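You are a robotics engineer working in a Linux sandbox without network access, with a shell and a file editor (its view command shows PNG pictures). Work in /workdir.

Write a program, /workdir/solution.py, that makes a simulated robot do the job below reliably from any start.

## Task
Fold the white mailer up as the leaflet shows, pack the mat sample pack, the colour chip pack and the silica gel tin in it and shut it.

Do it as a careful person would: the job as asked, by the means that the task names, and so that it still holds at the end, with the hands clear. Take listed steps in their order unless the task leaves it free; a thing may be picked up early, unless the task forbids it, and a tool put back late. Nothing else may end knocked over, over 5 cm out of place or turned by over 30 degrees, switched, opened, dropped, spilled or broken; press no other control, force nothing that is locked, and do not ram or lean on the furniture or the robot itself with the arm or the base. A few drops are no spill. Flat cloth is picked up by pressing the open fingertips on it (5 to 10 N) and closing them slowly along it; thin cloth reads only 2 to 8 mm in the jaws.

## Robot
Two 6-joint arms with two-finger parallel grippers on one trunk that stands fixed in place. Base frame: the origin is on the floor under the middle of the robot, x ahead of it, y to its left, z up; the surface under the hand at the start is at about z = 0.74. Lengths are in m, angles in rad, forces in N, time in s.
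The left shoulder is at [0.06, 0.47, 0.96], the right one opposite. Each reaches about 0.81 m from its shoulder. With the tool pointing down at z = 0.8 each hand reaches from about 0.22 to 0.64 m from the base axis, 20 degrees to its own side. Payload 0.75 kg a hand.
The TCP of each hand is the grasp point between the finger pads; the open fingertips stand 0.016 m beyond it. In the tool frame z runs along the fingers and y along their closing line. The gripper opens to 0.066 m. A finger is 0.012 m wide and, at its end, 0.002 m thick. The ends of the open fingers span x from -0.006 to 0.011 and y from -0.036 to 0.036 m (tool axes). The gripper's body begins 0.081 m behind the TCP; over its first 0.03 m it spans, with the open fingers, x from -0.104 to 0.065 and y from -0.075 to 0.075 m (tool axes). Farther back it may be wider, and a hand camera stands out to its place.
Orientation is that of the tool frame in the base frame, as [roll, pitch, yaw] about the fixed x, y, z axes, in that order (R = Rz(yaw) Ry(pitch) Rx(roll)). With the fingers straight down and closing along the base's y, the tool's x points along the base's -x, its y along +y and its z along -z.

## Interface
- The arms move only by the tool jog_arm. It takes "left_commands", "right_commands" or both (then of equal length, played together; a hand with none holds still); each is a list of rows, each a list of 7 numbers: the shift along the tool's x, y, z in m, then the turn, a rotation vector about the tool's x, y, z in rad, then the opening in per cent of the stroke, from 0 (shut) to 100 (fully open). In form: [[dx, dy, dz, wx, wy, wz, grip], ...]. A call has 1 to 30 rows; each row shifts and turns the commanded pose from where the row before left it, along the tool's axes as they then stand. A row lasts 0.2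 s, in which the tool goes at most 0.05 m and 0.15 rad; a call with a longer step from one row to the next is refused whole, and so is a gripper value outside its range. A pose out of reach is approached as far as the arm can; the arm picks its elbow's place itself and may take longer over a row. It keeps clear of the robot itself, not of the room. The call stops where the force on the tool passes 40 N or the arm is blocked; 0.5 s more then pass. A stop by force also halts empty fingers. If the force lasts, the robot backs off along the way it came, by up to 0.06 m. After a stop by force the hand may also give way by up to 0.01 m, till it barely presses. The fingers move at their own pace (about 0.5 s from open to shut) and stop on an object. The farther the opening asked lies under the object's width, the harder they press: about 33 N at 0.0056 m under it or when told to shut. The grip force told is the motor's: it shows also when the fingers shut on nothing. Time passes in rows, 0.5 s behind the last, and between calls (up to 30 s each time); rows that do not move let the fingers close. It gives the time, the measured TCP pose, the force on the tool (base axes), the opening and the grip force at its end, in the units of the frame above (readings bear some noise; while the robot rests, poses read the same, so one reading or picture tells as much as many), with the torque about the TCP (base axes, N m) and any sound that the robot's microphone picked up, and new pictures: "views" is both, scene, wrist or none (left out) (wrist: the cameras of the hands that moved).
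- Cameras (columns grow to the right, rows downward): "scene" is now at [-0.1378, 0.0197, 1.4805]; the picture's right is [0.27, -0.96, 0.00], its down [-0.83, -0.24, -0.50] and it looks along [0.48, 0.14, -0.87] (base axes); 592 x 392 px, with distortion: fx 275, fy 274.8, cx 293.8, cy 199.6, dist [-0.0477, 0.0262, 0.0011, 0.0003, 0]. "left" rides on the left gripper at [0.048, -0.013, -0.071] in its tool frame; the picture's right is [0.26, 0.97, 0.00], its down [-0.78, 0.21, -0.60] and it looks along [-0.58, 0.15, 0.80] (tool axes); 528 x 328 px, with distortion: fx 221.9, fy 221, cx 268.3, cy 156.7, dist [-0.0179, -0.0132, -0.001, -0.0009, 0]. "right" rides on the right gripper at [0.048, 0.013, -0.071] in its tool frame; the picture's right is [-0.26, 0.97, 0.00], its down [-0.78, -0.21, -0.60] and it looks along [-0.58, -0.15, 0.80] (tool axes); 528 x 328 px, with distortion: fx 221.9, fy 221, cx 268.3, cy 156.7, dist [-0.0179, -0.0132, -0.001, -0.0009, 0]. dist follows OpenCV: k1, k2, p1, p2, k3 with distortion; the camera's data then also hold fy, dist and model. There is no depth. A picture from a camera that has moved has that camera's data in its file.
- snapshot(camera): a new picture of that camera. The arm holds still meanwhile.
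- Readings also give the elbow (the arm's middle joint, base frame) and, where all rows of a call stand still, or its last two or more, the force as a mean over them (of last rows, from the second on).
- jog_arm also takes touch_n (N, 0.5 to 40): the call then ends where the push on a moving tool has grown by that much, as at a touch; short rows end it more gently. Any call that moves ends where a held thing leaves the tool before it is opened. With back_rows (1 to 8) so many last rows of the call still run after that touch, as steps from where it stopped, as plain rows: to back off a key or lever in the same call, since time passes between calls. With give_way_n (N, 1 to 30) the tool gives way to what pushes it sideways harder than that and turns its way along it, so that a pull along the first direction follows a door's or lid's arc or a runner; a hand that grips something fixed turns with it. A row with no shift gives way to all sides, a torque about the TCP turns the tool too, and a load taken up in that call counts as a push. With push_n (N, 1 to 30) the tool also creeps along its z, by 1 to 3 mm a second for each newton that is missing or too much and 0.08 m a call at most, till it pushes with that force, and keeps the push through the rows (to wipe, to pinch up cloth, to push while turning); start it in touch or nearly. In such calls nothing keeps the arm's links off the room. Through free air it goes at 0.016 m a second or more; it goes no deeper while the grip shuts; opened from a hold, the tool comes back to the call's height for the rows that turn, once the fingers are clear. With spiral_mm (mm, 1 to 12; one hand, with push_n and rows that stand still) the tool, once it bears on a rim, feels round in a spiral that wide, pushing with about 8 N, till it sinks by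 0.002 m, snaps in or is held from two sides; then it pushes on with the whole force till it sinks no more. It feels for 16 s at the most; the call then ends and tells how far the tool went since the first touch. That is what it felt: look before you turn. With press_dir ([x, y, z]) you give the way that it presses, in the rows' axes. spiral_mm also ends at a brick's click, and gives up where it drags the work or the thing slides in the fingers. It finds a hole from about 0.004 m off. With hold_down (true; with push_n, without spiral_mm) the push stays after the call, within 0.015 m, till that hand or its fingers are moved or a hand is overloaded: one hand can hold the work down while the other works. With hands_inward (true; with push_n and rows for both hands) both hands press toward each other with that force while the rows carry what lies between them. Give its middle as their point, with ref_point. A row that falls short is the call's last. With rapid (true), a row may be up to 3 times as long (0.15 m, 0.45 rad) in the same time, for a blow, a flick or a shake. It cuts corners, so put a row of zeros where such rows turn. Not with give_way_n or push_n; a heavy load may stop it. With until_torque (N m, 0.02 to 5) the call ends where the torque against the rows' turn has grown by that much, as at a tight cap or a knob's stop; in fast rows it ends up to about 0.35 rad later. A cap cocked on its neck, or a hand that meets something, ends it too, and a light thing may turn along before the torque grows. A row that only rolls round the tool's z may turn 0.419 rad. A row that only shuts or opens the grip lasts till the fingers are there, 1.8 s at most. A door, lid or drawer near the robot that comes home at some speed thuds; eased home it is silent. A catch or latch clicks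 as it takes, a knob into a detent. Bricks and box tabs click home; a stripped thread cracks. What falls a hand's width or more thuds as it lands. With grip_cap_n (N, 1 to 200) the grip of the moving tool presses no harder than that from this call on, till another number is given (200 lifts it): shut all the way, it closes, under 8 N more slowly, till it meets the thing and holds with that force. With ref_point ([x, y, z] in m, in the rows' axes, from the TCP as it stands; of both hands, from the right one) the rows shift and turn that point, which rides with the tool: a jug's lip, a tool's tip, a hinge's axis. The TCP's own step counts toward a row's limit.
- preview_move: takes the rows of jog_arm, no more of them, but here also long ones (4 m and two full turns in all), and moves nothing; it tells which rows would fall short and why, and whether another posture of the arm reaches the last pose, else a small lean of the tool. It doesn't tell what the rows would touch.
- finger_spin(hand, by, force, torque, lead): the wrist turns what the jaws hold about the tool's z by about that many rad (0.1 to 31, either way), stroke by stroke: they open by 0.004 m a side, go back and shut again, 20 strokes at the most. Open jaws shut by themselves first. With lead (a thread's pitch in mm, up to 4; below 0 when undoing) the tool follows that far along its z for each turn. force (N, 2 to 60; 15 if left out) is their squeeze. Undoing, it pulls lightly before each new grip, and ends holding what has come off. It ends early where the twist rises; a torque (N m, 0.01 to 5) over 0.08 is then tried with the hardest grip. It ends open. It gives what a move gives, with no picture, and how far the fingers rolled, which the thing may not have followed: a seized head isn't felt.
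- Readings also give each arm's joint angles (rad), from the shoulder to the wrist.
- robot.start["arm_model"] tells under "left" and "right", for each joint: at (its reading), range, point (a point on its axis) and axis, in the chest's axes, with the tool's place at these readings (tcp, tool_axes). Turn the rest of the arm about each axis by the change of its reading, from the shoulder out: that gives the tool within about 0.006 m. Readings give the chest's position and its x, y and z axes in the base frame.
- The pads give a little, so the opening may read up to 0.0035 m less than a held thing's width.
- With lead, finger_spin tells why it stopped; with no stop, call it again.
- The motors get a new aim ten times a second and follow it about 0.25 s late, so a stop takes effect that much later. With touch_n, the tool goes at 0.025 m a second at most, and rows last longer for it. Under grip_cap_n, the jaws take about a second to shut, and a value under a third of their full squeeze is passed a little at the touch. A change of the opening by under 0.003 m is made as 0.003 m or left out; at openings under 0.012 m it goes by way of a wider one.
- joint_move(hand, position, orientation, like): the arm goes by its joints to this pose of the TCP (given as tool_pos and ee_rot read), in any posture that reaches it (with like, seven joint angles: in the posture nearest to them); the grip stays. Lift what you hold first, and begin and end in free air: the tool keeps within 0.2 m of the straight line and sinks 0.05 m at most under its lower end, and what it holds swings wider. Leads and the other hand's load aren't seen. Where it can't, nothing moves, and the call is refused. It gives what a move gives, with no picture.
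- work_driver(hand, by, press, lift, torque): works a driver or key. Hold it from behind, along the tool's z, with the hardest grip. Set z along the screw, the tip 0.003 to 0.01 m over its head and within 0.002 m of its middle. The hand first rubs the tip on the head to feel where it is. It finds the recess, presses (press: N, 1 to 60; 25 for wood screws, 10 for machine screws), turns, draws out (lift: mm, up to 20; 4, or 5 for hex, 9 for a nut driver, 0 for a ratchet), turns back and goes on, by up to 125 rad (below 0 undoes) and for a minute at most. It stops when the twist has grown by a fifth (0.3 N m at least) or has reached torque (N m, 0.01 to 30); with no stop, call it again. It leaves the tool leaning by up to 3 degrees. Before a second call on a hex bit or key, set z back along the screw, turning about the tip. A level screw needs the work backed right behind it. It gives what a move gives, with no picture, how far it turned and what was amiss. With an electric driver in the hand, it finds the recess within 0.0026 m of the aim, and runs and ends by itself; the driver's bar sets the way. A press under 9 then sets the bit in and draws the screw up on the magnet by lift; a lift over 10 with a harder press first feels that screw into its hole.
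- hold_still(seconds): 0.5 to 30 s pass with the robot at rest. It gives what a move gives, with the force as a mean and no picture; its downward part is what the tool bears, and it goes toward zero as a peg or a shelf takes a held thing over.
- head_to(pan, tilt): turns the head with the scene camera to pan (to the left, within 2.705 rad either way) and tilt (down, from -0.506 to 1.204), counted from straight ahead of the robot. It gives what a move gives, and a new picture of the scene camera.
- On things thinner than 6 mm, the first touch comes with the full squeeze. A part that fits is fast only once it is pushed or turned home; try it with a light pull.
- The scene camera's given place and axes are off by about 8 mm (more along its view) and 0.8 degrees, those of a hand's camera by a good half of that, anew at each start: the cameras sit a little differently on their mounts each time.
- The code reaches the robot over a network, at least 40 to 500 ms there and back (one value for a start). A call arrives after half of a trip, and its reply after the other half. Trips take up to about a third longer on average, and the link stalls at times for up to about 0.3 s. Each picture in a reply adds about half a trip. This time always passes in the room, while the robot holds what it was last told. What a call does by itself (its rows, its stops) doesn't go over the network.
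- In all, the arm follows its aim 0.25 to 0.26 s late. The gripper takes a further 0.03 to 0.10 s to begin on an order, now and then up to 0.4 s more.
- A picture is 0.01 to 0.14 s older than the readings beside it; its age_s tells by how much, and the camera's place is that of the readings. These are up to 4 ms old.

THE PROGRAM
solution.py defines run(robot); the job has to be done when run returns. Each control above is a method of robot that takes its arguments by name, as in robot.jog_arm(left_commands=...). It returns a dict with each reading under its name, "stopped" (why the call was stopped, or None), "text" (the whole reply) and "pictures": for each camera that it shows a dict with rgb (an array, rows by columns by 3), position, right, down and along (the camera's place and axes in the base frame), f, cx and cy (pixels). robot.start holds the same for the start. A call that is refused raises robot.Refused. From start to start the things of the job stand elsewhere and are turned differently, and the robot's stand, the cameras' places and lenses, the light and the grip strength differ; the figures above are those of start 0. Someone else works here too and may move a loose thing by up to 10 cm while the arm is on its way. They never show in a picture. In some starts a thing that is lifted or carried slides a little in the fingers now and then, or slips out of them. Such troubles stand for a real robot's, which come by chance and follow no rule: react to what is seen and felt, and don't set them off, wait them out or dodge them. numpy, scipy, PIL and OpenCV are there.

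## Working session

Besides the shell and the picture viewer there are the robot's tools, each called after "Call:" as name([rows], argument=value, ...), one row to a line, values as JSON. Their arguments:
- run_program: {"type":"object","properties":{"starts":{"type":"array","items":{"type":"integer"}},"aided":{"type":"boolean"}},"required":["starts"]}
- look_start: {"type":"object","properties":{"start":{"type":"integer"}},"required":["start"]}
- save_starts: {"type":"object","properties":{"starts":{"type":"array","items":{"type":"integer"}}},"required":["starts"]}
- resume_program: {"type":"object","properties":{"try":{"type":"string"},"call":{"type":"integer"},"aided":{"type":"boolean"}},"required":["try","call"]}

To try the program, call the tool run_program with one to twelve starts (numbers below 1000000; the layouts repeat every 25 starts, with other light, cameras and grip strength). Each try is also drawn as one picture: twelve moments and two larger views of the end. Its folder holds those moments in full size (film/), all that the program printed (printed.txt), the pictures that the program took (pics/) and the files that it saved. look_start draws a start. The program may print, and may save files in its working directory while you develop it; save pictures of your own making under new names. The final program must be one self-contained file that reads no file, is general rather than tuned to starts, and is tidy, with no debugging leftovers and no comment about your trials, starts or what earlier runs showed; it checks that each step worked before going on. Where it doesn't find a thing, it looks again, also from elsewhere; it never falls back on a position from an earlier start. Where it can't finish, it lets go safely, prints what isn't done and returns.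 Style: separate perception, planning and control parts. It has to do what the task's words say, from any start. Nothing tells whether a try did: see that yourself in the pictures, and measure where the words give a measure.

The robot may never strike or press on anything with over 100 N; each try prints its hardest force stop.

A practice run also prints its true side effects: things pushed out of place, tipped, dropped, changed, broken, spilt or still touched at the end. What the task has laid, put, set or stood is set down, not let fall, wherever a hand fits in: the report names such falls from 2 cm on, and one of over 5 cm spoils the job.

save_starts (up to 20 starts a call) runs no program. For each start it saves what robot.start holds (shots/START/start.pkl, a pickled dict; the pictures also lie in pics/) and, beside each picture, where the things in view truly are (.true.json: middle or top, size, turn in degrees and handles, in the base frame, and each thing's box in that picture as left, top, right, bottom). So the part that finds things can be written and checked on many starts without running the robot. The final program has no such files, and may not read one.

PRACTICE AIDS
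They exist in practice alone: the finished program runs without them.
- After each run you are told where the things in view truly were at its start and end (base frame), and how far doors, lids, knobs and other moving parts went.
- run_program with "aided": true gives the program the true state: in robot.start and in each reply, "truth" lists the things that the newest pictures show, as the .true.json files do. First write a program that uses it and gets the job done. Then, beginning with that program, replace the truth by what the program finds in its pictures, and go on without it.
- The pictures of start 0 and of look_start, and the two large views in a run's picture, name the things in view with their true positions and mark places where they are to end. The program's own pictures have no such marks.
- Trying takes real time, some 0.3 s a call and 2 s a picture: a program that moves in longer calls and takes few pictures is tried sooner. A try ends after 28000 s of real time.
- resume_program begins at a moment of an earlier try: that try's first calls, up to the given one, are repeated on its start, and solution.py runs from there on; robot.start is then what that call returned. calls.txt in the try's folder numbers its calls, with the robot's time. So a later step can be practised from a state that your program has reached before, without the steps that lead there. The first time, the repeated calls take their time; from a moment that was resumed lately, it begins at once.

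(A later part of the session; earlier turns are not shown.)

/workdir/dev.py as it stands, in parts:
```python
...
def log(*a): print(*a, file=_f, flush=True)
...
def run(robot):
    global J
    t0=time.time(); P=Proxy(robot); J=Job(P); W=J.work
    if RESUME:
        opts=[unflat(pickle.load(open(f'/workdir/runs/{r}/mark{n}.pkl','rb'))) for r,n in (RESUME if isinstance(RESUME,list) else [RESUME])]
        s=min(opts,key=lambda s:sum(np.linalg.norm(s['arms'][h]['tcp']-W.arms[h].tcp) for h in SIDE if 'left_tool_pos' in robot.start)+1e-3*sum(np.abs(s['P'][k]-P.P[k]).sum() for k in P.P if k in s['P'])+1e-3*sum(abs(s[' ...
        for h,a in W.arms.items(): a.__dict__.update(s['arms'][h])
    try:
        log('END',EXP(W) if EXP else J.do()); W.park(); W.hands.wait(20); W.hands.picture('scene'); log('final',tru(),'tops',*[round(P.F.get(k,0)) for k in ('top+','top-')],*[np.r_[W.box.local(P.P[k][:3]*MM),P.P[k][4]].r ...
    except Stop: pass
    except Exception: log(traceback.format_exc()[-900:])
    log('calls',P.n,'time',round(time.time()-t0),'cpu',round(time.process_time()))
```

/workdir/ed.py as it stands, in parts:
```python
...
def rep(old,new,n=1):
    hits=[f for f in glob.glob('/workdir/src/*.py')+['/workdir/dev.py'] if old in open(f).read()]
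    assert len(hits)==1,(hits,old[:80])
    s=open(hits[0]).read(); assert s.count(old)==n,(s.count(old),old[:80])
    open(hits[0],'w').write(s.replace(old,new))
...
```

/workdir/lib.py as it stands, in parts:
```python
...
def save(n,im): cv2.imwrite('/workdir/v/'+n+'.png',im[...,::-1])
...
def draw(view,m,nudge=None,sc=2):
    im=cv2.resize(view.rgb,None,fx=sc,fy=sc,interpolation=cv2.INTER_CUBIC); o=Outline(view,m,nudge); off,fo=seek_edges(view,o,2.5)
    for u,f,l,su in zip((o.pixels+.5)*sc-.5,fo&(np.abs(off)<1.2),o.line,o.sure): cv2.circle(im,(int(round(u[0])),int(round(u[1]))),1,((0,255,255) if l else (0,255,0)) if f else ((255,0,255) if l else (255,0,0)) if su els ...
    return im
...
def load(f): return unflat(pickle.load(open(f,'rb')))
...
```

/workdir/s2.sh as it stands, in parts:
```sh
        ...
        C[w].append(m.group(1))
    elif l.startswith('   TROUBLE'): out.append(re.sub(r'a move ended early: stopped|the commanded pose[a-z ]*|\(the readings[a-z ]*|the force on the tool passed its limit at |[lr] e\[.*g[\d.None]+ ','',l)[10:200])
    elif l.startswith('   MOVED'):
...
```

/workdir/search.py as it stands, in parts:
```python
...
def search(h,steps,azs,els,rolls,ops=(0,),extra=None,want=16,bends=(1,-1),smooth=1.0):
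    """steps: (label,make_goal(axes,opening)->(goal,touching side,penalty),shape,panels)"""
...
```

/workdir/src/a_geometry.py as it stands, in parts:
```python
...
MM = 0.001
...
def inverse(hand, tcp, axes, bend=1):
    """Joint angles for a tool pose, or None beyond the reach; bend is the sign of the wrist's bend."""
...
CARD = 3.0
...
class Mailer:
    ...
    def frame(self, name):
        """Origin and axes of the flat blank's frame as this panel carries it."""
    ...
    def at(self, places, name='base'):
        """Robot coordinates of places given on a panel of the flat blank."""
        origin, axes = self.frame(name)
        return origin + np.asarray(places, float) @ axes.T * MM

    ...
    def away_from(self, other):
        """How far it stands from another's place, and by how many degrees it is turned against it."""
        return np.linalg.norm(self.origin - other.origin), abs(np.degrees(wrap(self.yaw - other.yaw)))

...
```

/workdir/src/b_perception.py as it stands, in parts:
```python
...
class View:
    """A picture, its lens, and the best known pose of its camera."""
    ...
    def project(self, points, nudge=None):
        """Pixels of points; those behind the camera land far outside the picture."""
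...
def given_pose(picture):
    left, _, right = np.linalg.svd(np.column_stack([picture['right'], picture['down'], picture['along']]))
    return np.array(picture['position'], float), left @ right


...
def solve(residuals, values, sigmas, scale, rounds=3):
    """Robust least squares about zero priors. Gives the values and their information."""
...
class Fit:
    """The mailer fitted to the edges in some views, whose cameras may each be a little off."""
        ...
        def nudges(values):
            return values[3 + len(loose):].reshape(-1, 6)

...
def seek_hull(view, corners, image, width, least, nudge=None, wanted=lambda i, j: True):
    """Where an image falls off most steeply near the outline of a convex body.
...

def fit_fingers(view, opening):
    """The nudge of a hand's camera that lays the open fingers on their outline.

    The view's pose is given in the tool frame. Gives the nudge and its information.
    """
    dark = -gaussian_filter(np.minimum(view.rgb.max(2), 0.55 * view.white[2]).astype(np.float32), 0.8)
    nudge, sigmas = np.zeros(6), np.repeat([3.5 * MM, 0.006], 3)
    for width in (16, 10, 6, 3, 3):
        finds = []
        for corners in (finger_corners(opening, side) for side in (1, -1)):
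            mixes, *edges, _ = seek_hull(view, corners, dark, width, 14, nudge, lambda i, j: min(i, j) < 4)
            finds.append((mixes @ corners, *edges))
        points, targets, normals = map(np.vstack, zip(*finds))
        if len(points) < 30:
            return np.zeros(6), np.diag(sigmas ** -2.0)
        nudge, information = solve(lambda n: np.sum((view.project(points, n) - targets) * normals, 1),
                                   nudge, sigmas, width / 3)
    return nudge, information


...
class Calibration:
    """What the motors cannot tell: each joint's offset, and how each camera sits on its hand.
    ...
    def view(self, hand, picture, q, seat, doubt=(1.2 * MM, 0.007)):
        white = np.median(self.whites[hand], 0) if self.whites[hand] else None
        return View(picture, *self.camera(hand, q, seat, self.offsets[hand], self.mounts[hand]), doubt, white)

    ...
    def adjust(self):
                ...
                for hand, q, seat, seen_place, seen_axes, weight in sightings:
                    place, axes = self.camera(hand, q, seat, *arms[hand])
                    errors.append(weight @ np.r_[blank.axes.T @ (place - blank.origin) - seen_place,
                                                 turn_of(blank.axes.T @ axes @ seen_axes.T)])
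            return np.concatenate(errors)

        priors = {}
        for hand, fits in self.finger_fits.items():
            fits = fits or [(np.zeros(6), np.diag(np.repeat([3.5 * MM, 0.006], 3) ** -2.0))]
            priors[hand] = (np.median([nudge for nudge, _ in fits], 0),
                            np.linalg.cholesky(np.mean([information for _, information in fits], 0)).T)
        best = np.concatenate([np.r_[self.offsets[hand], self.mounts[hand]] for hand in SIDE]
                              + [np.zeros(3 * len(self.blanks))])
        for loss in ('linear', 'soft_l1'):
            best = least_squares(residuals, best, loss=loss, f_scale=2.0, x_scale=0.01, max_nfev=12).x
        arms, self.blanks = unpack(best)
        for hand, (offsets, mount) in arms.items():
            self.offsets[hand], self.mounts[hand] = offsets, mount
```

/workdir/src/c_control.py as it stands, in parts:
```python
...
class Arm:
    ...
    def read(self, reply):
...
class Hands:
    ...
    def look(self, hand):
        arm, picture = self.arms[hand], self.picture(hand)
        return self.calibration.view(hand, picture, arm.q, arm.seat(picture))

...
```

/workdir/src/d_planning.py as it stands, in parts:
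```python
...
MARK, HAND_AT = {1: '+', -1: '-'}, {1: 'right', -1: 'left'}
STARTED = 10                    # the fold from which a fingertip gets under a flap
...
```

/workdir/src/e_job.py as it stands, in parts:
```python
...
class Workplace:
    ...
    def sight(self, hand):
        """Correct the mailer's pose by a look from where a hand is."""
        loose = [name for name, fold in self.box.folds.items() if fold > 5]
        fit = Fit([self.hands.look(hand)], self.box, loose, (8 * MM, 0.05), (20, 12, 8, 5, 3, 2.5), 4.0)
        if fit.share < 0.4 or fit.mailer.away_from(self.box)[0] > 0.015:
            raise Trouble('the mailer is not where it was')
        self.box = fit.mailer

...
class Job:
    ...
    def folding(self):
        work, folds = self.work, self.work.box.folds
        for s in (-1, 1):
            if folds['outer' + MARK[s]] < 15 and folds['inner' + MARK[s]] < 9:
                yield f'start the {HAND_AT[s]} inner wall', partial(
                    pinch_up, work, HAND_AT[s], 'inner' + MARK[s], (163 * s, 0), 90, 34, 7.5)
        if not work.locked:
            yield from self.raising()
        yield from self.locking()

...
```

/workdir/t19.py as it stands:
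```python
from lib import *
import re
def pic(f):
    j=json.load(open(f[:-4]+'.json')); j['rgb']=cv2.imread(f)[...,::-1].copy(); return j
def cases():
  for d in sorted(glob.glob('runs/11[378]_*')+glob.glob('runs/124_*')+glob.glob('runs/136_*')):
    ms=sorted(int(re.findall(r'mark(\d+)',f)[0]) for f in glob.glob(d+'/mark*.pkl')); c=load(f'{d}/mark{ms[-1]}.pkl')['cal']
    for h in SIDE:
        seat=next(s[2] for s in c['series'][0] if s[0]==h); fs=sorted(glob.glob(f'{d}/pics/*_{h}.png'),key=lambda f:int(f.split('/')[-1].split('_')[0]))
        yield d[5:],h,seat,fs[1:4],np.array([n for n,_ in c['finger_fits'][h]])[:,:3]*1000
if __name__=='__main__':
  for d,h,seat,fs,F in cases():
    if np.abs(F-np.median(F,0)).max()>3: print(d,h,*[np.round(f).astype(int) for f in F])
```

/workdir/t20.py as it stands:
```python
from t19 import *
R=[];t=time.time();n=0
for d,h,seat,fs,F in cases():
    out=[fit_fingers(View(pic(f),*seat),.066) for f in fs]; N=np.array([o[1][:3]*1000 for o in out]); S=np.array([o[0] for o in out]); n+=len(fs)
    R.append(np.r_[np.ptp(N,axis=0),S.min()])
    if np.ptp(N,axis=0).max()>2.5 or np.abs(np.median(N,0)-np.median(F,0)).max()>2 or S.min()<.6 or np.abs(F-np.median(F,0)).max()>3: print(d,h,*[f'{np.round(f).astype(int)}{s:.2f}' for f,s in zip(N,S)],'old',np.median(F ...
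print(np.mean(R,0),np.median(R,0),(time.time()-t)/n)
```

```bash
cd /workdir && cat ed.py; python - <<'E'
s=open('src/b_perception.py').read()
a=s.index('def fit_fingers('); b=s.index('\n\n\n',a)
s=s[:a]+'''MOUNT_DOUBT = np.repeat([3.5 * MM, 0.006], 3)       # how far a hand's camera may sit from its given place


def fit_fingers(view, opening):
    """The nudge of a hand's camera that lays the open fingers on their outline.

    The view's pose is given in the tool frame. Gives the share of the outline that agrees, the nudge and its
    information, for the best of fits from several starting points.
    """
    def residuals(values):
        return np.sum((view.project(points, values) - targets) * normals, 1)

    dark = -gaussian_filter(np.minimum(view.rgb.max(2), 0.55 * view.white[2]).astype(np.float32), 0.8)
    fits = [(0.0, np.zeros(6), np.diag(MOUNT_DOUBT ** -2.0))]
    for shift in ((0, 0, 0), *product((-6, 6), (-4, 4), (-6, 6))):
        nudge = np.r_[shift, 0, 0, 0] * MM
        for width in (16, 10, 6, 3, 3):
            finds, sought = [], 0
            for corners in (finger_corners(opening, side) for side in (1, -1)):
                mixes, *edges, count = seek_hull(view, corners, dark, width, 14, nudge, lambda i, j: min(i, j) < 4)
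                finds.append((mixes @ corners, *edges))
                sought += count
            points, targets, normals = map(np.vstack, zip(*finds))
            if len(points) < 30:
                break
            nudge, information = solve(residuals, nudge, MOUNT_DOUBT, width / 3)
        else:
            fits.append((np.sum(np.abs(residuals(nudge)) < 1) / sought, nudge, information))
    return max(fits, key=lambda fit: fit[0])'''+s[b:]
open('src/b_perception.py','w').write(s)
E
python t20.py
```

```text
import glob
def rep(old,new,n=1):
    hits=[f for f in glob.glob('/workdir/src/*.py')+['/workdir/dev.py'] if old in open(f).read()]
    assert len(hits)==1,(hits,old[:80])
    s=open(hits[0]).read(); assert s.count(old)==n,(s.count(old),old[:80])
    open(hits[0],'w').write(s.replace(old,new))
def repdef(start,end,new):
    """replace from start up to (not including) end"""
    hits=[f for f in glob.glob('/workdir/src/*.py') if start in open(f).read()]
    assert len(hits)==1,(hits,start)
    s=open(hits[0]).read(); assert s.count(start)==1; i=s.index(start); j=len(s) if end is None else s.index(end,i+len(start))
    open(hits[0],'w').write(s[:i]+new+s[j:])
113_start10 left [-9 -2  3]0.97 [-9 -2  3]0.92 [-9 -2  3]0.92 old [-8.5 -0.5  3.2]
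113_start31 left [-9  0  1]1.00 [-9  0  1]0.94 [-9  0  1]0.99 old [-8.6 -0.6  0.8]
113_start46 left [-6 -1 14]0.98 [-6 -1 14]0.94 [-6 -2 14]1.00 old [-5.9 -0.4 13.7]
117_start51 right [-9  0  6]1.00 [-9  0  6]0.93 [-10   0   6]1.00 old [-9.7 -0.9  5.8]
117_start61 left [ 6  2 -3]1.00 [ 7  2 -4]0.93 [ 6  2 -4]1.00 old [ 5.3  2.1 -3.1]
117_start70 left [-1 -9  5]0.99 [ 0 -8  5]0.87 [ 0 -8  5]1.00 old [-0.5 -7.2  5.8]
118_start77 right [7 2 2]0.98 [7 2 1]0.51 [7 1 2]0.98 old [5.5 1.7 1.7]
136_start200 left [-5  6  9]0.70 [-5  6 10]0.62 [-3  3  1]0.57 old [-2.2  2.3  0.9]
136_start202 left [-7  8  6]0.99 [-7  9  5]0.92 [-7  8  6]0.93 old [-5.5  5.1 -3.4]
136_start223 left [-6  6 -7]0.97 [-6  6 -7]0.96 [-6  6 -7]0.99 old [-4.7  6.3 -5.7]
[0.2 0.4 0.3 0.9] [0.2 0.3 0.2 1. ] 0.31931352151764764
```

```bash
cd /workdir && cat > t21.py <<'E'
from t19 import *
ims=[]
for d,h,seat,fs,F in cases():
    if (d,h) in (('136_start200','left'),('118_start77','right')):
        for f in (fs if h=='left' else fs[1:2]):
            v=View(pic(f),*seat); sh,n,_=fit_fingers(v,.066); im=np.ascontiguousarray(v.rgb.copy())
            for side in (1,-1):
                px=v.project(finger_corners(.066,side),n); cv2.polylines(im,[cv2.convexHull(px.astype(np.float32)).round().astype(np.int32)],True,(255,0,0),1)
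            ims.append(im)
save('a',np.vstack([np.hstack(ims[:2]),np.hstack(ims[2:4])]))
E
python t21.py
```

```text
(no output)
```

View /workdir/v/a.png

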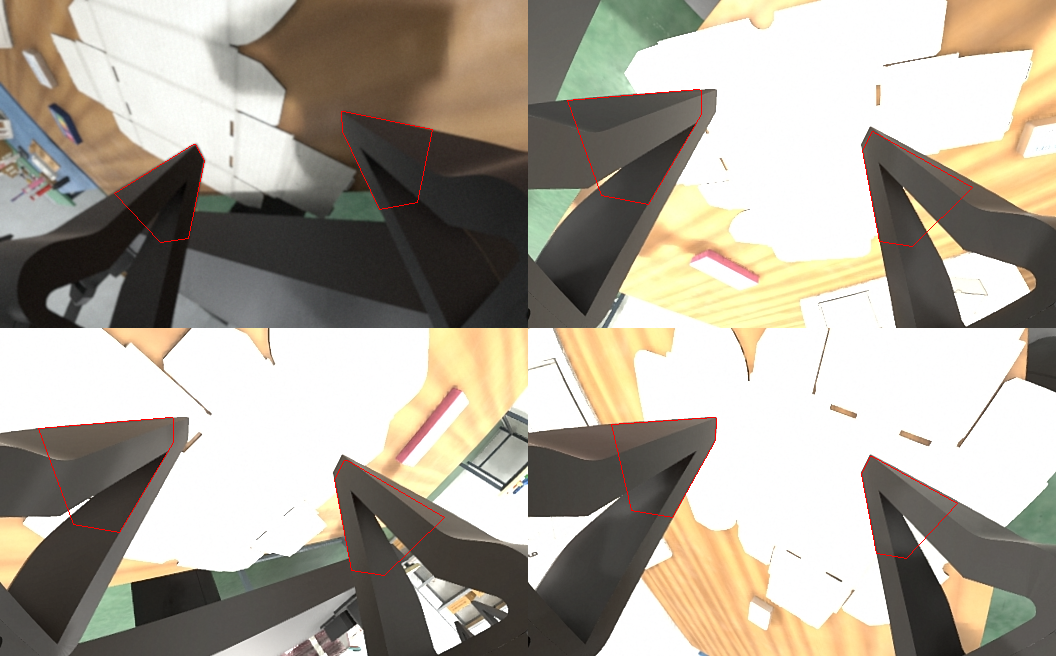

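```bash
cd /workdir && cat > t22.py <<'E'
from t19 import *
def cands(view,opening):
    def residuals(values): return np.sum((view.project(points, values) - targets) * normals, 1)
    dark = -gaussian_filter(np.minimum(view.rgb.max(2), 0.55 * view.white[2]).astype(np.float32), 0.8); fits=[]
    for shift in ((0, 0, 0), *product((-6, 6), (-4, 4), (-6, 6))):
        nudge = np.r_[shift, 0, 0, 0] * MM
        for width in (16, 10, 6, 3, 3):
            finds, sought = [], 0
            for corners in (finger_corners(opening, side) for side in (1, -1)):
                mixes, *edges, count = seek_hull(view, corners, dark, width, 14, nudge, lambda i, j: min(i, j) < 4)
                finds.append((mixes @ corners, *edges)); sought += count
            points, targets, normals = map(np.vstack, zip(*finds))
            if len(points) < 30: break
            nudge, information = solve(residuals, nudge, MOUNT_DOUBT, width / 3)
        else: r=np.abs(residuals(nudge)); fits.append((tuple(np.round(nudge[:3]*1000).astype(int).tolist()),[round(np.sum(r<t)/sought,2) for t in (1,1.5,2,3)]))
    return dict(fits)
for d,h,seat,fs,F in cases():
    if (d,h) in (('136_start200','left'),('136_start202','left'),('113_start10','left')):
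        for f in fs: print(d,{k:np.array(v).tolist() for k,v in cands(View(pic(f),*seat),.066).items()})
E
python t22.py; python - <<'E'
import json,glob
print(open('/workdir/runs/136_start200/pics/000_left.json').read().replace('\n','').replace(' ','')[150:400])
E
```

```text
113_start10 {(-9, -2, 3): [0.97, 0.97, 0.97, 0.97], (2, -9, 2): [0.23, 0.24, 0.25, 0.26], (5, 4, 1): [0.22, 0.23, 0.24, 0.25], (6, 5, 7): [0.26, 0.27, 0.28, 0.32]}
113_start10 {(-9, -2, 3): [0.92, 0.93, 0.94, 0.97], (0, -5, 17): [0.17, 0.19, 0.19, 0.22], (3, 4, -1): [0.26, 0.26, 0.26, 0.27], (6, 5, 7): [0.26, 0.28, 0.29, 0.34]}
113_start10 {(-9, -2, 3): [0.92, 0.92, 0.93, 0.95], (1, -7, 7): [0.23, 0.25, 0.26, 0.28], (6, 4, 3): [0.25, 0.26, 0.28, 0.3], (6, 5, 7): [0.26, 0.3, 0.33, 0.36]}
136_start200 {(-3, 3, 1): [0.51, 0.52, 0.54, 0.56], (-5, -3, 0): [0.24, 0.24, 0.24, 0.24], (-5, 6, 9): [0.7, 0.72, 0.72, 0.72], (6, -1, 15): [0.25, 0.26, 0.3, 0.33], (5, -1, 15): [0.25, 0.26, 0.29, 0.32]}
136_start200 {(-5, 6, 10): [0.62, 0.64, 0.66, 0.68], (1, 1, -1): [0.22, 0.25, 0.27, 0.34], (2, 0, 0): [0.22, 0.24, 0.27, 0.32], (2, 4, 25): [0.2, 0.22, 0.25, 0.27]}
136_start200 {(-3, 3, 1): [0.57, 0.59, 0.61, 0.63], (-7, 0, 12): [0.4, 0.44, 0.44, 0.44], (5, 0, 15): [0.24, 0.25, 0.28, 0.3], (1, 4, 25): [0.46, 0.48, 0.5, 0.53]}
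136_start202 {(-7, 8, 6): [0.99, 0.99, 0.99, 0.99], (5, 1, 0): [0.24, 0.25, 0.26, 0.27]}
136_start202 {(-6, 7, 2): [0.67, 0.7, 0.71, 0.72], (-7, 9, 5): [0.92, 0.92, 0.92, 0.92], (-6, 7, 1): [0.67, 0.7, 0.72, 0.72], (-6, 7, 0): [0.65, 0.69, 0.7, 0.7], (6, 0, -2): [0.2, 0.21, 0.21, 0.25]}
136_start202 {(-4, 4, -5): [0.58, 0.62, 0.64, 0.65], (-7, 8, 6): [0.93, 0.93, 0.93, 0.94], (6, 0, -2): [0.23, 0.25, 0.25, 0.26]}
cy":156.7,"fy":221.0,"dist":[-0.0179,-0.0132,-0.001,-0.0009,0],"model":"radial","age_s":0.044}
```

```bash
cd /workdir && cat > t23.py <<'E'
from t22 import *
E
sed -i 's/^for d,h,seat,fs,F in cases():/for d,h,seat,fs,F in (cases() if __name__=="__main__" else ()):/' t22.py; cat >> t23.py <<'E'
for d,h,seat,fs,F in cases():
    if (d,h) in (('136_start200','left'),):
        for op in (.058,.062,.066,.07):
            print(op,[(k,float(v[0])) for f in fs for k,v in [max(cands(View(pic(f),*seat),op).items(),key=lambda kv:kv[1][0])]])
        v=View(pic(fs[2]),*seat); print(v.white); dark=gaussian_filter(np.minimum(v.rgb.max(2),.55*v.white[2]).astype(np.float32),.8)
        im=cv2.resize(v.rgb,None,fx=3,fy=3,interpolation=cv2.INTER_CUBIC); sh,n,_=fit_fingers(v,.066)
        for side in (1,-1):
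            c=finger_corners(.066,side); px=v.project(c,n)*3+1; cv2.polylines(im,[cv2.convexHull(px.astype(np.float32)).round().astype(np.int32)],True,(255,0,0),1)
            for t in seek_hull(v,c,-dark,6,14,n,lambda i,j:min(i,j)<4)[1]: cv2.circle(im,tuple((t*3+1).round().astype(int).tolist()),2,(0,255,0),-1)
        save('a',im[200:760,200:1350])
E
python t23.py
```

```text
0.058 [((-6, 2, 6), 0.46), ((-10, 6, 21), 0.62), ((-8, 4, 13), 0.49)]
0.062 [((-8, 7, 14), 0.7), ((-7, 6, 16), 0.61), ((-6, 3, 7), 0.51)]
0.066 [((-5, 6, 9), 0.7), ((-5, 6, 10), 0.62), ((-3, 3, 1), 0.57)]
0.07 [((-3, 6, 3), 0.7), ((-2, 5, 4), 0.62), ((0, 2, -5), 0.58)]
[255. 255. 255.]
```

View /workdir/v/a.png

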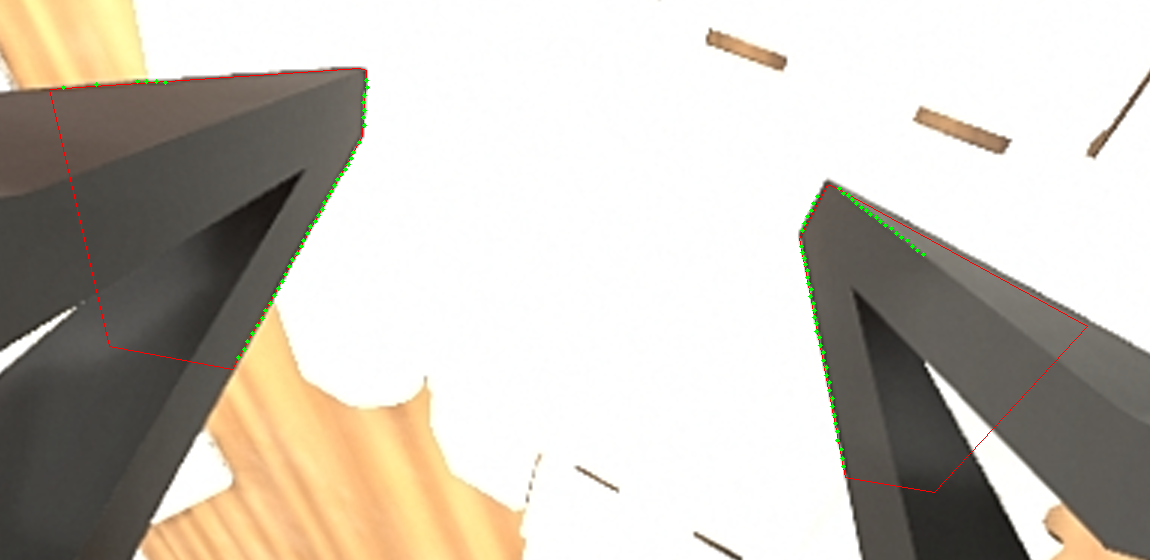

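```bash
cd /workdir && sed -i 's/0.55 \* view.white\[2\]).astype(np.float32), 0.8)\n    fits/X/' src/b_perception.py && python - <<'E'
from ed import *
rep("dark = -gaussian_filter(np.minimum(view.rgb.max(2), 0.55 * view.white[2]).astype(np.float32), 0.8)\n    fits","dark = -gaussian_filter(np.minimum(view.rgb.max(2), CLIP * view.white[2]).astype(np.float32), 0.8)\n    fits")
E
sed -i 's/^R=\[\];/import lib; lib.CLIP=float(sys.argv[1]); R=[];/' t20.py; python t20.py 0.85 > o1.txt & python t20.py 0.7 > o2.txt; wait; cat o1.txt o2.txt
```

```text
113_start10 left [-9 -1  2]0.98 [-9 -1  2]0.97 [-9 -1  2]0.95 old [-8.5 -0.5  3.2]
113_start31 left [-9 -1  1]1.00 [-9  0  0]0.96 [-9 -1  0]1.00 old [-8.6 -0.6  0.8]
113_start46 left [-6 -1 13]0.97 [-6 -1 13]0.95 [-6 -1 13]1.00 old [-5.9 -0.4 13.7]
117_start51 right [-9  0  5]1.00 [-9  0  5]0.98 [-9  0  5]1.00 old [-9.7 -0.9  5.8]
117_start61 left [ 7  2 -5]1.00 [ 7  2 -5]0.96 [ 7  2 -5]1.00 old [ 5.3  2.1 -3.1]
117_start70 left [ 0 -9  5]1.00 [ 0 -9  5]0.90 [ 0 -9  5]1.00 old [-0.5 -7.2  5.8]
118_start77 right [7 2 1]1.00 [7 2 0]0.51 [7 2 1]0.99 old [5.5 1.7 1.7]
136_start200 left [-3  3  0]1.00 [-3  3  0]0.96 [-3  3  0]1.00 old [-2.2  2.3  0.9]
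136_start202 left [-7  8  5]0.98 [-7  8  5]0.92 [-7  8  5]0.93 old [-5.5  5.1 -3.4]
136_start223 left [-5  6 -7]0.97 [-6  6 -8]0.97 [-6  6 -8]0.99 old [-4.7  6.3 -5.7]
[0.1 0.2 0.2 1. ] [0.1 0.2 0.2 1. ] 0.3587983859909905
113_start10 left [-9 -2  3]0.97 [-9 -1  3]0.98 [-9 -2  3]0.96 old [-8.5 -0.5  3.2]
113_start31 left [-9  0  1]1.00 [-9  0  1]0.96 [-9  0  1]0.99 old [-8.6 -0.6  0.8]
113_start46 left [-6 -1 13]0.98 [-6 -1 13]0.94 [-6 -1 13]1.00 old [-5.9 -0.4 13.7]
117_start51 right [-9  0  6]1.00 [-9  0  5]0.99 [-9  0  6]1.00 old [-9.7 -0.9  5.8]
117_start61 left [ 7  2 -4]1.00 [ 7  2 -4]0.96 [ 7  2 -4]1.00 old [ 5.3  2.1 -3.1]
117_start70 left [-1 -9  5]1.00 [ 0 -9  5]0.89 [ 0 -8  5]1.00 old [-0.5 -7.2  5.8]
118_start77 right [7 2 1]0.99 [7 2 0]0.51 [7 2 1]0.99 old [5.5 1.7 1.7]
136_start200 left [-3  3  0]1.00 [-3  3  0]0.94 [-3  3  0]0.99 old [-2.2  2.3  0.9]
136_start202 left [-7  8  5]0.99 [-7  8  5]0.92 [-7  8  5]0.93 old [-5.5  5.1 -3.4]
136_start223 left [-6  6 -7]0.97 [-6  6 -7]0.97 [-6  6 -7]0.99 old [-4.7  6.3 -5.7]
[0.2 0.3 0.3 0.9] [0.2 0.3 0.2 1. ] 0.358956425719791
```

```bash
cd /workdir && python - <<'E'
from ed import *
rep("CLIP * view.white[2]","0.7 * view.white[2]")
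rep('''            fits = fits or [(np.zeros(6), np.diag(np.repeat([3.5 * MM, 0.006], 3) ** -2.0))]
            priors[hand] = (np.median([nudge for nudge, _ in fits], 0),
                            np.linalg.cholesky(np.mean([information for _, information in fits], 0)).T)
''','''            shares, nudges, informations = map(np.array, zip(*(fits or [NO_FINGER_FIT])))
            good = shares >= 0.85 * shares.max()
            priors[hand] = np.median(nudges[good], 0), np.linalg.cholesky(informations[good].mean(0)).T
''')
rep('''    fits = [(0.0, np.zeros(6), np.diag(MOUNT_DOUBT ** -2.0))]
''','''    fits = [NO_FINGER_FIT]
''')
rep('''may sit from its given place
''','''may sit from its given place
NO_FINGER_FIT = (0.0, np.zeros(6), np.diag(MOUNT_DOUBT ** -2.0))
''')
rep("W.hands.calibration.__dict__.update(s['cal']);","W.hands.calibration.__dict__.update(s['cal']); W.hands.calibration.finger_fits={h:[f if len(f)==3 else (1.,*f) for f in v] for h,v in s['cal']['finger_fits'].items()};")
E
cat > t24.py <<'E'
from t19 import *
d='runs/136_start209'; ims=[]
fs=sorted(glob.glob(f'{d}/pics/*_right.png'),key=lambda f:int(f.split('/')[-1].split('_')[0]))
for m in (133,298,477,493):
    s=load(f'{d}/mark{m}.pkl'); c=Calibration(); c.__dict__.update(s['cal']); seat=next(x[2] for x in c.series[0] if x[0]=='right'); box=s['work']['box']
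    goal=box.at([163,0,CARD]); best=None
    for f in fs:
        n=int(f.split('/')[-1].split('_')[0])
        if not m<n<m*1.25+30: continue
        p=pic(f); pl,ax=given_pose(p); R=ax@seat[1].T; t=pl-R@seat[0]
        if abs(t[2]-.82)<.012 and np.linalg.norm(t[:2]-goal[:2])<.06: best=f;break
    q=inverse('right',t,R); v=c.view('right',p,q,seat); loose=[k for k,x in box.folds.items() if x>5]
    fit=Fit([v],box,loose,(8*MM,.05),(20,12,8,5,3,2.5),4.0); print(m,best,fit.share,fit.agreeing,fit.mailer.away_from(box),{k:round(x) for k,x in box.folds.items() if abs(x)>1})
    ims.append(draw(v,fit.mailer,fit.nudges[0],1))
save('a',np.vstack([np.hstack(ims[:2]),np.hstack(ims[2:4])]))
E
python t24.py
```

```text
133 runs/136_start209/pics/163_right.png 0.77 77 (np.float64(0.0015038578628763493), np.float64(0.04581417397652895)) {'inner-': 16}
298 runs/136_start209/pics/342_right.png 0.39 39 (np.float64(0.0014493169118568738), np.float64(0.12814053019474142)) {'front': 13, 'back': 37, 'inner+': 9, 'inner-': 16}
477 runs/136_start209/pics/491_right.png 0.08 8 (np.float64(0.003695684263883306), np.float64(4.091003125322426)) {'front': 86, 'back': 37, 'front ear+': -12, 'wing+': 8, 'inner+': 9, 'front ear-': -11, 'inner-': 16}
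493 runs/136_start209/pics/529_right.png 0.4 40 (np.float64(0.0006919127395243698), np.float64(0.19869130174609506)) {'front': 86, 'back': 37, 'front ear+': -11, 'wing+': 7, 'inner+': 9, 'front ear-': -11, 'inner-': 15}
```

View /workdir/v/a.png

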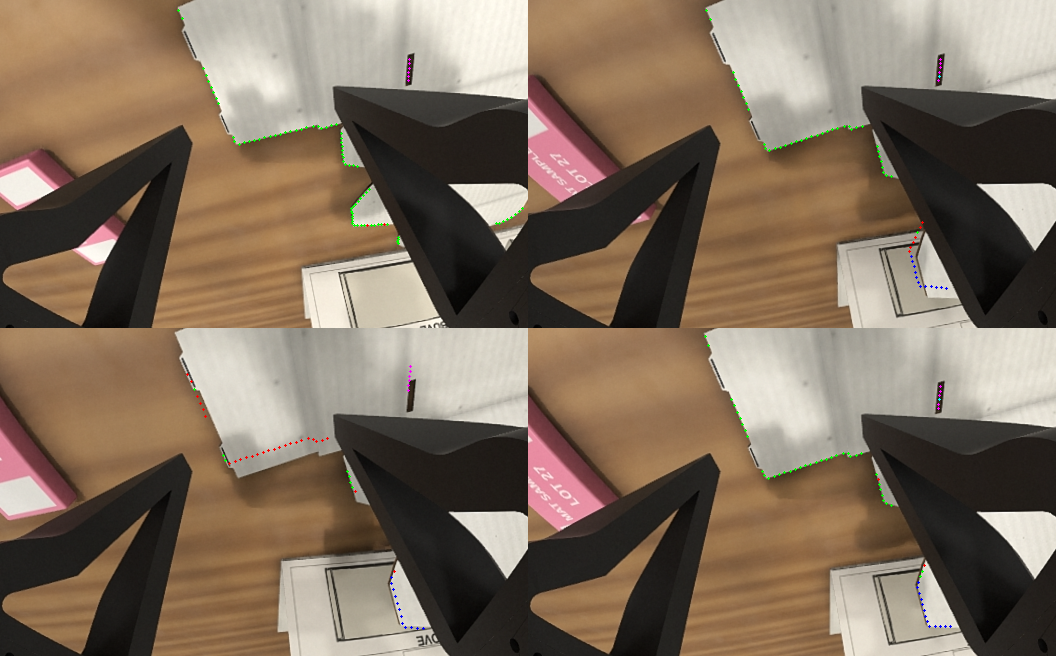

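```bash
cd /workdir && python - <<'E'
from ed import *
rep('''        loose = [name for name, fold in self.box.folds.items() if fold > 5]
        fit = Fit([self.hands.look(hand)], self.box, loose, (8 * MM, 0.05), (20, 12, 8, 5, 3, 2.5), 4.0)
        if fit.share < 0.4 or''','''        view, loose = self.hands.look(hand), [name for name, fold in self.box.folds.items() if fold > 5]
        fit = max((Fit([view], self.box, loose, (8 * MM, 0.05), (*wide, 8, 5, 3, 2.5), 4.0) for wide in ((), (20, 12))),
                  key=lambda fit: fit.agreeing)
        if fit.share < 0.3 or''')
rep('''            if folds['outer' + MARK[s]] < 15 and folds['inner' + MARK[s]] < 9:
                yield f'start the {HAND_AT[s]} inner wall', partial(
                    pinch_up, work, HAND_AT[s], 'inner' + MARK[s], (163 * s, 0), 90, 34, 7.5)
''','''            name = f'start the {HAND_AT[s]} inner wall'
            enough = 12 if folds['front'] < STARTED and self.tries[name] < 4 else 8
            if folds['outer' + MARK[s]] < 15 and folds['inner' + MARK[s]] < enough:
                yield name, partial(pinch_up, work, HAND_AT[s], 'inner' + MARK[s], (163 * s, 0), 90, 34, 7.5)
''')
E
python - <<'E'
import glob,re
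for key,f in (('start left inner','i-'),('start right inner','i\+'),('start front','F')):
    out=[]
    for d in sorted(glob.glob('/workdir/runs/11[78]_*')+glob.glob('/workdir/runs/124_*')+glob.glob('/workdir/runs/136_*')):
        t=[]
        for l in open(d+'/log.txt'):
            if re.match(r'\d+ '+key,l):
                m=re.search(' '+f+r'=(\d+)',l.split('|')[0]); pk=re.search(r'pk(\d+),(\d+)',l); s=re.search(r' (\d+)s:',l).group(1)
                t.append(f"{m.group(1) if m else 0}"+(f"/{max(map(int,pk.groups()))}N" if pk else ''))
        if len(t)>1 or t and int(t[0].split('/')[0])<14: out.append(d.split('start')[1]+':'+','.join(t))
    print(key,out)
E
```

```text
start left inner ['51:0,17', '67:0,0,16', '101:0/26N,17/27N', '115:0/28N,0/27N,16/29N', '116:0/26N,0/24N,17/29N', '117:0/23N,0/30N,17/31N', '119:0/24N,16/28N']
start right inner ['89:0,17', '98:0,0,16', '122:0/24N,0/25N,17/25N', '204:0/20N,0/29N,16/31N', '208:0/29N,17/27N', '209:0/20N,10/26N,10/4N,10/4N,10/5N,10/4N,23/26N', '210:0/23N,17/23N']
start front ['63:0,15', '89:5,18', '107:0/25N,7/24N,21/28N']<stdin>:2: SyntaxWarning: invalid escape sequence '\+'
```

```bash
cd /workdir && ls runs/136_start211 | grep -v "pkl" | tr '\n' ' '; sed -n 1055,1060p solution.py; grep -n -A14 "^279 " runs/136_start211/log.txt | cut -c1-330; grep -h "TROUBLE" runs/11[378]_*/log.txt runs/124_*/log.txt | grep -o "passed its limit.*" | cut -c1-300 | sed 's/(the readings[a-z ]*//'; sed -n 209,283p src/d_planning.py
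```

```text
calls.txt film film.png log.txt pics printed.txt solution.py         for slips in range(4):
            with suppress(Slip):
                if slips:
                    self.go(OTHER[hand], hold)
                self.go(hand, *goals, **options)
                return
18:279 slide mailer to its place 24s:  [415,-5,-90,t0] B=40 F=13 i+=16 i-=16 w+=7 | d(1,3,1) w+:0 722/896 pk13,16
19-299 raise front wall 29s:  [418,-4,-88,t0] B=40 F=48 i+=16 i-=16 w+=7 | d(1,2,-0) w+:0 535/699 pk17,9
20-   MOVED 355 white  [415.  -5. 741. -89.   0.] -> [424.  -5. 742. -84.   0.]
21-334 raise front wall 36s:  [425,-5,-84,t0] B=40 F=84 i+=16 i-=16 w+=7 | d(1,3,0) w+:0 615/823 pk18,11
22-   ! 397 stopped in row 1 (left hand): the force on the tool passed its limit at 40 N (the readings are from after the stop); the commanded pose is now the measured one
23-   TROUBLE 397 a move ended early: stopped in row 1 (left hand): the force on the tool passed its limit at 40 N (the readings are from  raise_front:2183 overbend:2150 creep:2667 creep:1045 persist:1059 l e[0 0 0] F[1 0 0] o0.0 g0.0 r e[0 0 0] F[-2 1 4] o37.1 g0.0 [428,-4,-83,t0] B=40 F=144 FE+=-19 FE-=-19 i+=16 i-=16 w+=7
24-   MOVED 400 white  [424.  -5. 742. -84.   0.] -> [434.  -5. 742. -80.   0.]
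25-374 raise front wall 19s:  [434,-5,-80,t0] B=40 F=85 FE+=-6 FE-=-6 i+=16 i-=16 w+=7 | d(-8,3,-4) w+:0 FE-:-1 pk17,13
26-405 find mailer again 7s:  [434,-5,-80,t0] B=40 F=85 FE+=-6 FE-=-6 i+=15 i-=16 w+=7 | d(1,3,0) w+:0 598/801 pk5,5
27-412 slide mailer to its place 18s:  [423,-3,-85,t0] B=40 F=85 FE+=-6 FE-=-6 i+=15 i-=16 w+=7 | d(1,3,-0) w+:0 772/1067 pk12,11
28-   ! 455 stopped in row 1 (left hand): the force on the tool passed its limit at 40 N (the readings are from after the stop); the commanded pose is now the measured one
29-   TROUBLE 455 a move ended early: stopped in row 1 (left hand): the force on the tool passed its limit at 40 N (the readings are from  raise_front:2183 overbend:2150 creep:2667 creep:1045 persist:1059 l e[0 0 0] F[0 -1 0] o0.0 g0.2 r e[0 0 0] F[1 0 3] o36.7 g0.0 [425,-3,-85,t0] B=40 F=144 FE+=-22 FE-=-22 i+=15 i-=16 w+=7
30-   MOVED 458 white  [424.  -3. 741. -85.   0.] -> [433.  -4. 742. -81.   0.]
31-432 raise front wall 21s:  [433,-4,-81,t0] B=39 F=85 FE+=-7 FE-=-7 i+=15 i-=16 w+=7 | d(-9,4,-4) FE+:-1 w+:0 pk18,11
32-463 find mailer again 7s:  [433,-4,-81,t0] B=39 F=85 FE+=-7 FE-=-7 i+=15 i-=16 w+=7 | d(1,4,1) w+:0 599/783 pk5,4
passed its limit at 40 N :2025 l e[0 0 0] F[5 -4 2] o0.0 g23.4 r e[0 0 0] F[-2 -2 -1] o0.0 g0.1 [428,23,179,t0] 
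passed its limit at 40 N _front:2157 overbend:2124 creep:2615 creep:1044 persist:1056 l e[0 0 0] F[-2 -1 3] o0.4 g1.5 r e[0 0 0] F[2 -2 0] o58.8 g0.4 [427,-3,-88,t2] B=37 F=27 i+=17 i-=16 w+=7
passed its limit at 40 N _front:2157 overbend:2124 creep:2621 creep:1044 persist:1056 l e[0 0 0] F[-2 0 6] o10.0 g0.3 r e[0 0 0] F[2 -1 -1] o59.3 g1.3 [422,3,-88,t2] B=40 F=28 i+=17 i-=15 w+=7
passed its limit at 40 N _front:2157 overbend:2124 creep:2621 creep:1044 persist:1056 l e[0 0 0] F[0 0 0] o0.0 g0.0 r e[0 0 0] F[-3 2 2] o37.1 g0.0 [428,6,-86,t0] B=41 F=144 FE+=-19 FE-=-19 i+=16 i-=16 w+=7
passed its limit at 40 N _front:2158 overbend:2125 creep:2622 creep:1044 persist:1058 l e[0 0 0] F[-3 -2 4] o10.1 g0.3 r e[0 0 0] F[2 -3 0] o58.9 g1.3 [424,-3,-89,t3] B=39 F=32 i+=17 i-=16 w+=8
passed its limit at 40 N _front:2158 overbend:2125 creep:2622 creep:1044 persist:1058 l e[0 0 0] F[0 2 4] o0.2 g1.0 r e[0 0 0] F[3 -2 0] o59.2 g0.6 [412,7,-85,t2] B=40 F=26 i+=16 i-=16 w+=7
passed its limit at 40 N _front:2158 overbend:2125 creep:2622 creep:1044 persist:1058 l e[0 0 0] F[-1 1 4] o0.4 g1.7 r e[0 0 0] F[5 -3 -1] o59.2 g1.4 [423,2,-89,t2] B=38 F=26 i+=16 i-=17 w+=7
passed its limit at 40 N _front:2158 overbend:2125 creep:2622 creep:1044 persist:1058 l e[0 0 0] F[-1 1 4] o0.2 g0.9 r e[0 0 0] F[0 -1 0] o59.2 g0.6 [414,6,-89,t2] B=39 F=26 i+=16 i-=16 w+=5
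passed its limit at 40 N _front:2174 overbend:2141 creep:2640 creep:1044 persist:1058 l e[0 0 0] F[0 1 0] o0.0 g0.2 r e[0 0 0] F[3 -1 6] o38.8 g0.1 [423,3,-86,t0] B=39 F=141 FE+=-13 FE-=-13 i+=17 i-=17 w+=6
passed its limit at 45 N _ears_in:2208 reach:2136 l e[0 0 0] F[-1 -2 5] o0.0 g16.7 r e[0 0 0] F[-3 1 2] o0.3 g0.5 [412,2,-92,t0] B=79 BE+=-19 BE-=83 F=78 FE+=-12 FE-=84 i+=16 i-=16 w+=5
passed its limit at 46 N _ears_in:2208 reach:2136 l e[0 0 0] F[-2 -1 3] o0.0 g16.4 r e[0 0 0] F[1 -2 2] o0.0 g0.2 [412,2,-92,t0] B=79 BE+=-19 BE-=83 F=78 FE+=-12 FE-=84 i+=16 i-=16 w+=5
passed its limit at 46 N _ears_in:2208 reach:2136 l e[0 0 0] F[-2 -2 4] o0.0 g16.3 r e[0 0 0] F[1 -1 2] o0.0 g0.0 [412,1,-92,t0] B=79 BE+=-19 BE-=83 F=78 FE+=-12 FE-=84 i+=16 i-=16 w+=5
passed its limit at 40 N _ears_in:2208 reach:2136 l e[0 0 0] F[-2 -1 5] o0.0 g15.8 r e[0 0 0] F[-3 2 2] o0.0 g0.0 [412,1,-92,t0] B=79 BE+=-19 BE-=83 F=78 FE+=-12 FE-=84 i+=16 i-=16 w+=5
passed its limit at 45 N _ears_in:2208 reach:2136 l e[0 0 0] F[-2 -2 4] o0.0 g16.6 r e[0 0 0] F[2 -1 2] o0.0 g0.0 [412,1,-92,t0] B=79 BE+=-19 BE-=83 F=78 FE+=-12 FE-=84 i+=16 i-=16 w+=5
passed its limit at 40 N _ears_in:2208 reach:2136 l e[0 0 0] F[-1 -2 3] o0.0 g15.8 r e[0 0 0] F[-1 1 0] o0.0 g0.0 [412,1,-92,t0] B=79 BE+=-19 BE-=83 F=78 FE+=-12 FE-=84 i+=16 i-=16 w+=5
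class Stroke:
    """A fingertip's way while it bends a crease: goals with the folds that they are to bring about."""

    def __init__(self, hand, crease, away):
        self.hand, self.crease, self.away = hand, crease, away
        self.folds, self.goals = [], []

    def add(self, shape, name, goal, crease=None, squeeze=0.0):
        """Append a goal; its push grows over the first degrees to what makes the crease give."""
        self.folds.append(shape.folds[self.crease])
        share = min(1.0, (self.folds[-1] - self.folds[0]) / 25)
        if name in ('front', 'back'):       # folded this far, a wall has to bend its ears back as well
            share += np.interp(self.folds[-1], (134, 144), (0, 2))
        along = shape.frame(name)[1] @ PANELS[name].outward
        self.goals.append(goal.but(push=0.85 * share * push_on(shape, name, goal.tip, crease or self.crease)
                                   - squeeze * along))

    def way_in(self):
        first = self.goals[0].but(push=np.zeros(3))
        return [first.but(self.away + UP * 0.07), first.but(self.away + UP * 0.015), first.but(self.away), first]

    def way_back(self):
        """Back along the way until the flap has sprung back."""
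        rest = resting(self.folds[-1])
        return [goal.but(push=goal.push * np.clip((fold - rest) / (self.folds[-1] - rest), 0, 1))
                for fold, goal in zip(self.folds[::-1], self.goals[::-1]) if fold > rest - 22][1::2]


def stretch(keys, start, end, step=7.0):
    """Rows for folds from start to end, the other numbers read off between the key rows."""
    keys, folds = np.array(keys, float), np.r_[start, spaced(start, end, step)]
    return np.column_stack([folds] + [np.interp(folds, keys[:, 0], column) for column in keys.T[1:]])


def flap_stroke(box, s, crease, name, keys, start, end, away, squeeze=0.0):
    """Bend a crease by the outer face of a panel, with the finger that lies on that side.

    Each key row gives a fold, the place on the panel, the tool's azimuth, elevation and roll, and the opening.
    """
    stroke = Stroke(HAND_AT[s], crease, box.axes @ np.multiply(away, [s, 1, 1]) * MM)
    for fold, x, y, azimuth, elevation, roll, opening in stretch(keys, start, end):
        shape, axes = box.folded({crease: fold}), sided(box, s, azimuth, elevation, roll)
        side = finger_toward(axes, outer_normal(shape, name))
        goal = on_face(shape, name, (s * x, y), axes, opening * MM, [side] if opening else (1, -1))
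        stroke.add(shape, name, goal, crease, squeeze * np.clip((55 - fold) / 20, 0, 1))
    return stroke


def front_stroke(box, start, end, x, s=1):
    keys = ((10, x, -108, 92, 68, -90, 66), (30, x, -102, 95, 66, -90, 66), (60, x, -100, 100, 64, -90, 45),
            (95, x, -100, 105, 62, -90, 38))
    return flap_stroke(box, s, 'front', 'front', keys, start, end, (0, -18, 0), 5.0)


def back_stroke(box, start, end, s=1):
    """Raise the back wall by the lid, with the fingers astride its wing."""
    keys = ((9, 72, 178, 165, 30, 70, 66), (20, 72, 178, 170, 24, 60, 66), (35, 72, 178, 180, 18, 58, 66),
            (50, 72, 178, 188, 16, 45, 66), (75, 68, 180, 200, 26, 20, 66), (100, 60, 182, 205, 34, 5, 66),
            (149, 60, 182, 205, 36, 0, 66))
    return flap_stroke(box, s, 'back', 'lid', keys, start, end, (85, 0, 0))


def back_press(box, start):
    """Lay the back wall over by the lid, which is too weak a lever for more; then slide down onto it and press."""
    keys = ((66, 78, 168, 185, 20, 90), (85, 72, 170, 195, 27, 90), (128, 64, 168, 205, 48, 80),
            (135, 60, 104, 205, 55, 75))
    stroke = Stroke('right', 'back', box.axes @ [0.045, 0.018, 0])
    for fold, x, y, *tool in stretch(keys, start, OVERBENT, 3.5):
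        shape, name = box.folded({'back': fold}), 'lid' if y > PANELS['lid'].pivot[1] else 'back'
        stroke.add(shape, name, on_face(shape, name, (x, y), box.tool(*tool)), 'back')
        if fold > 128:
            stroke.goals[-1].push = -UP * 1.75 * np.linalg.norm(stroke.goals[-1].push)
    return stroke
```

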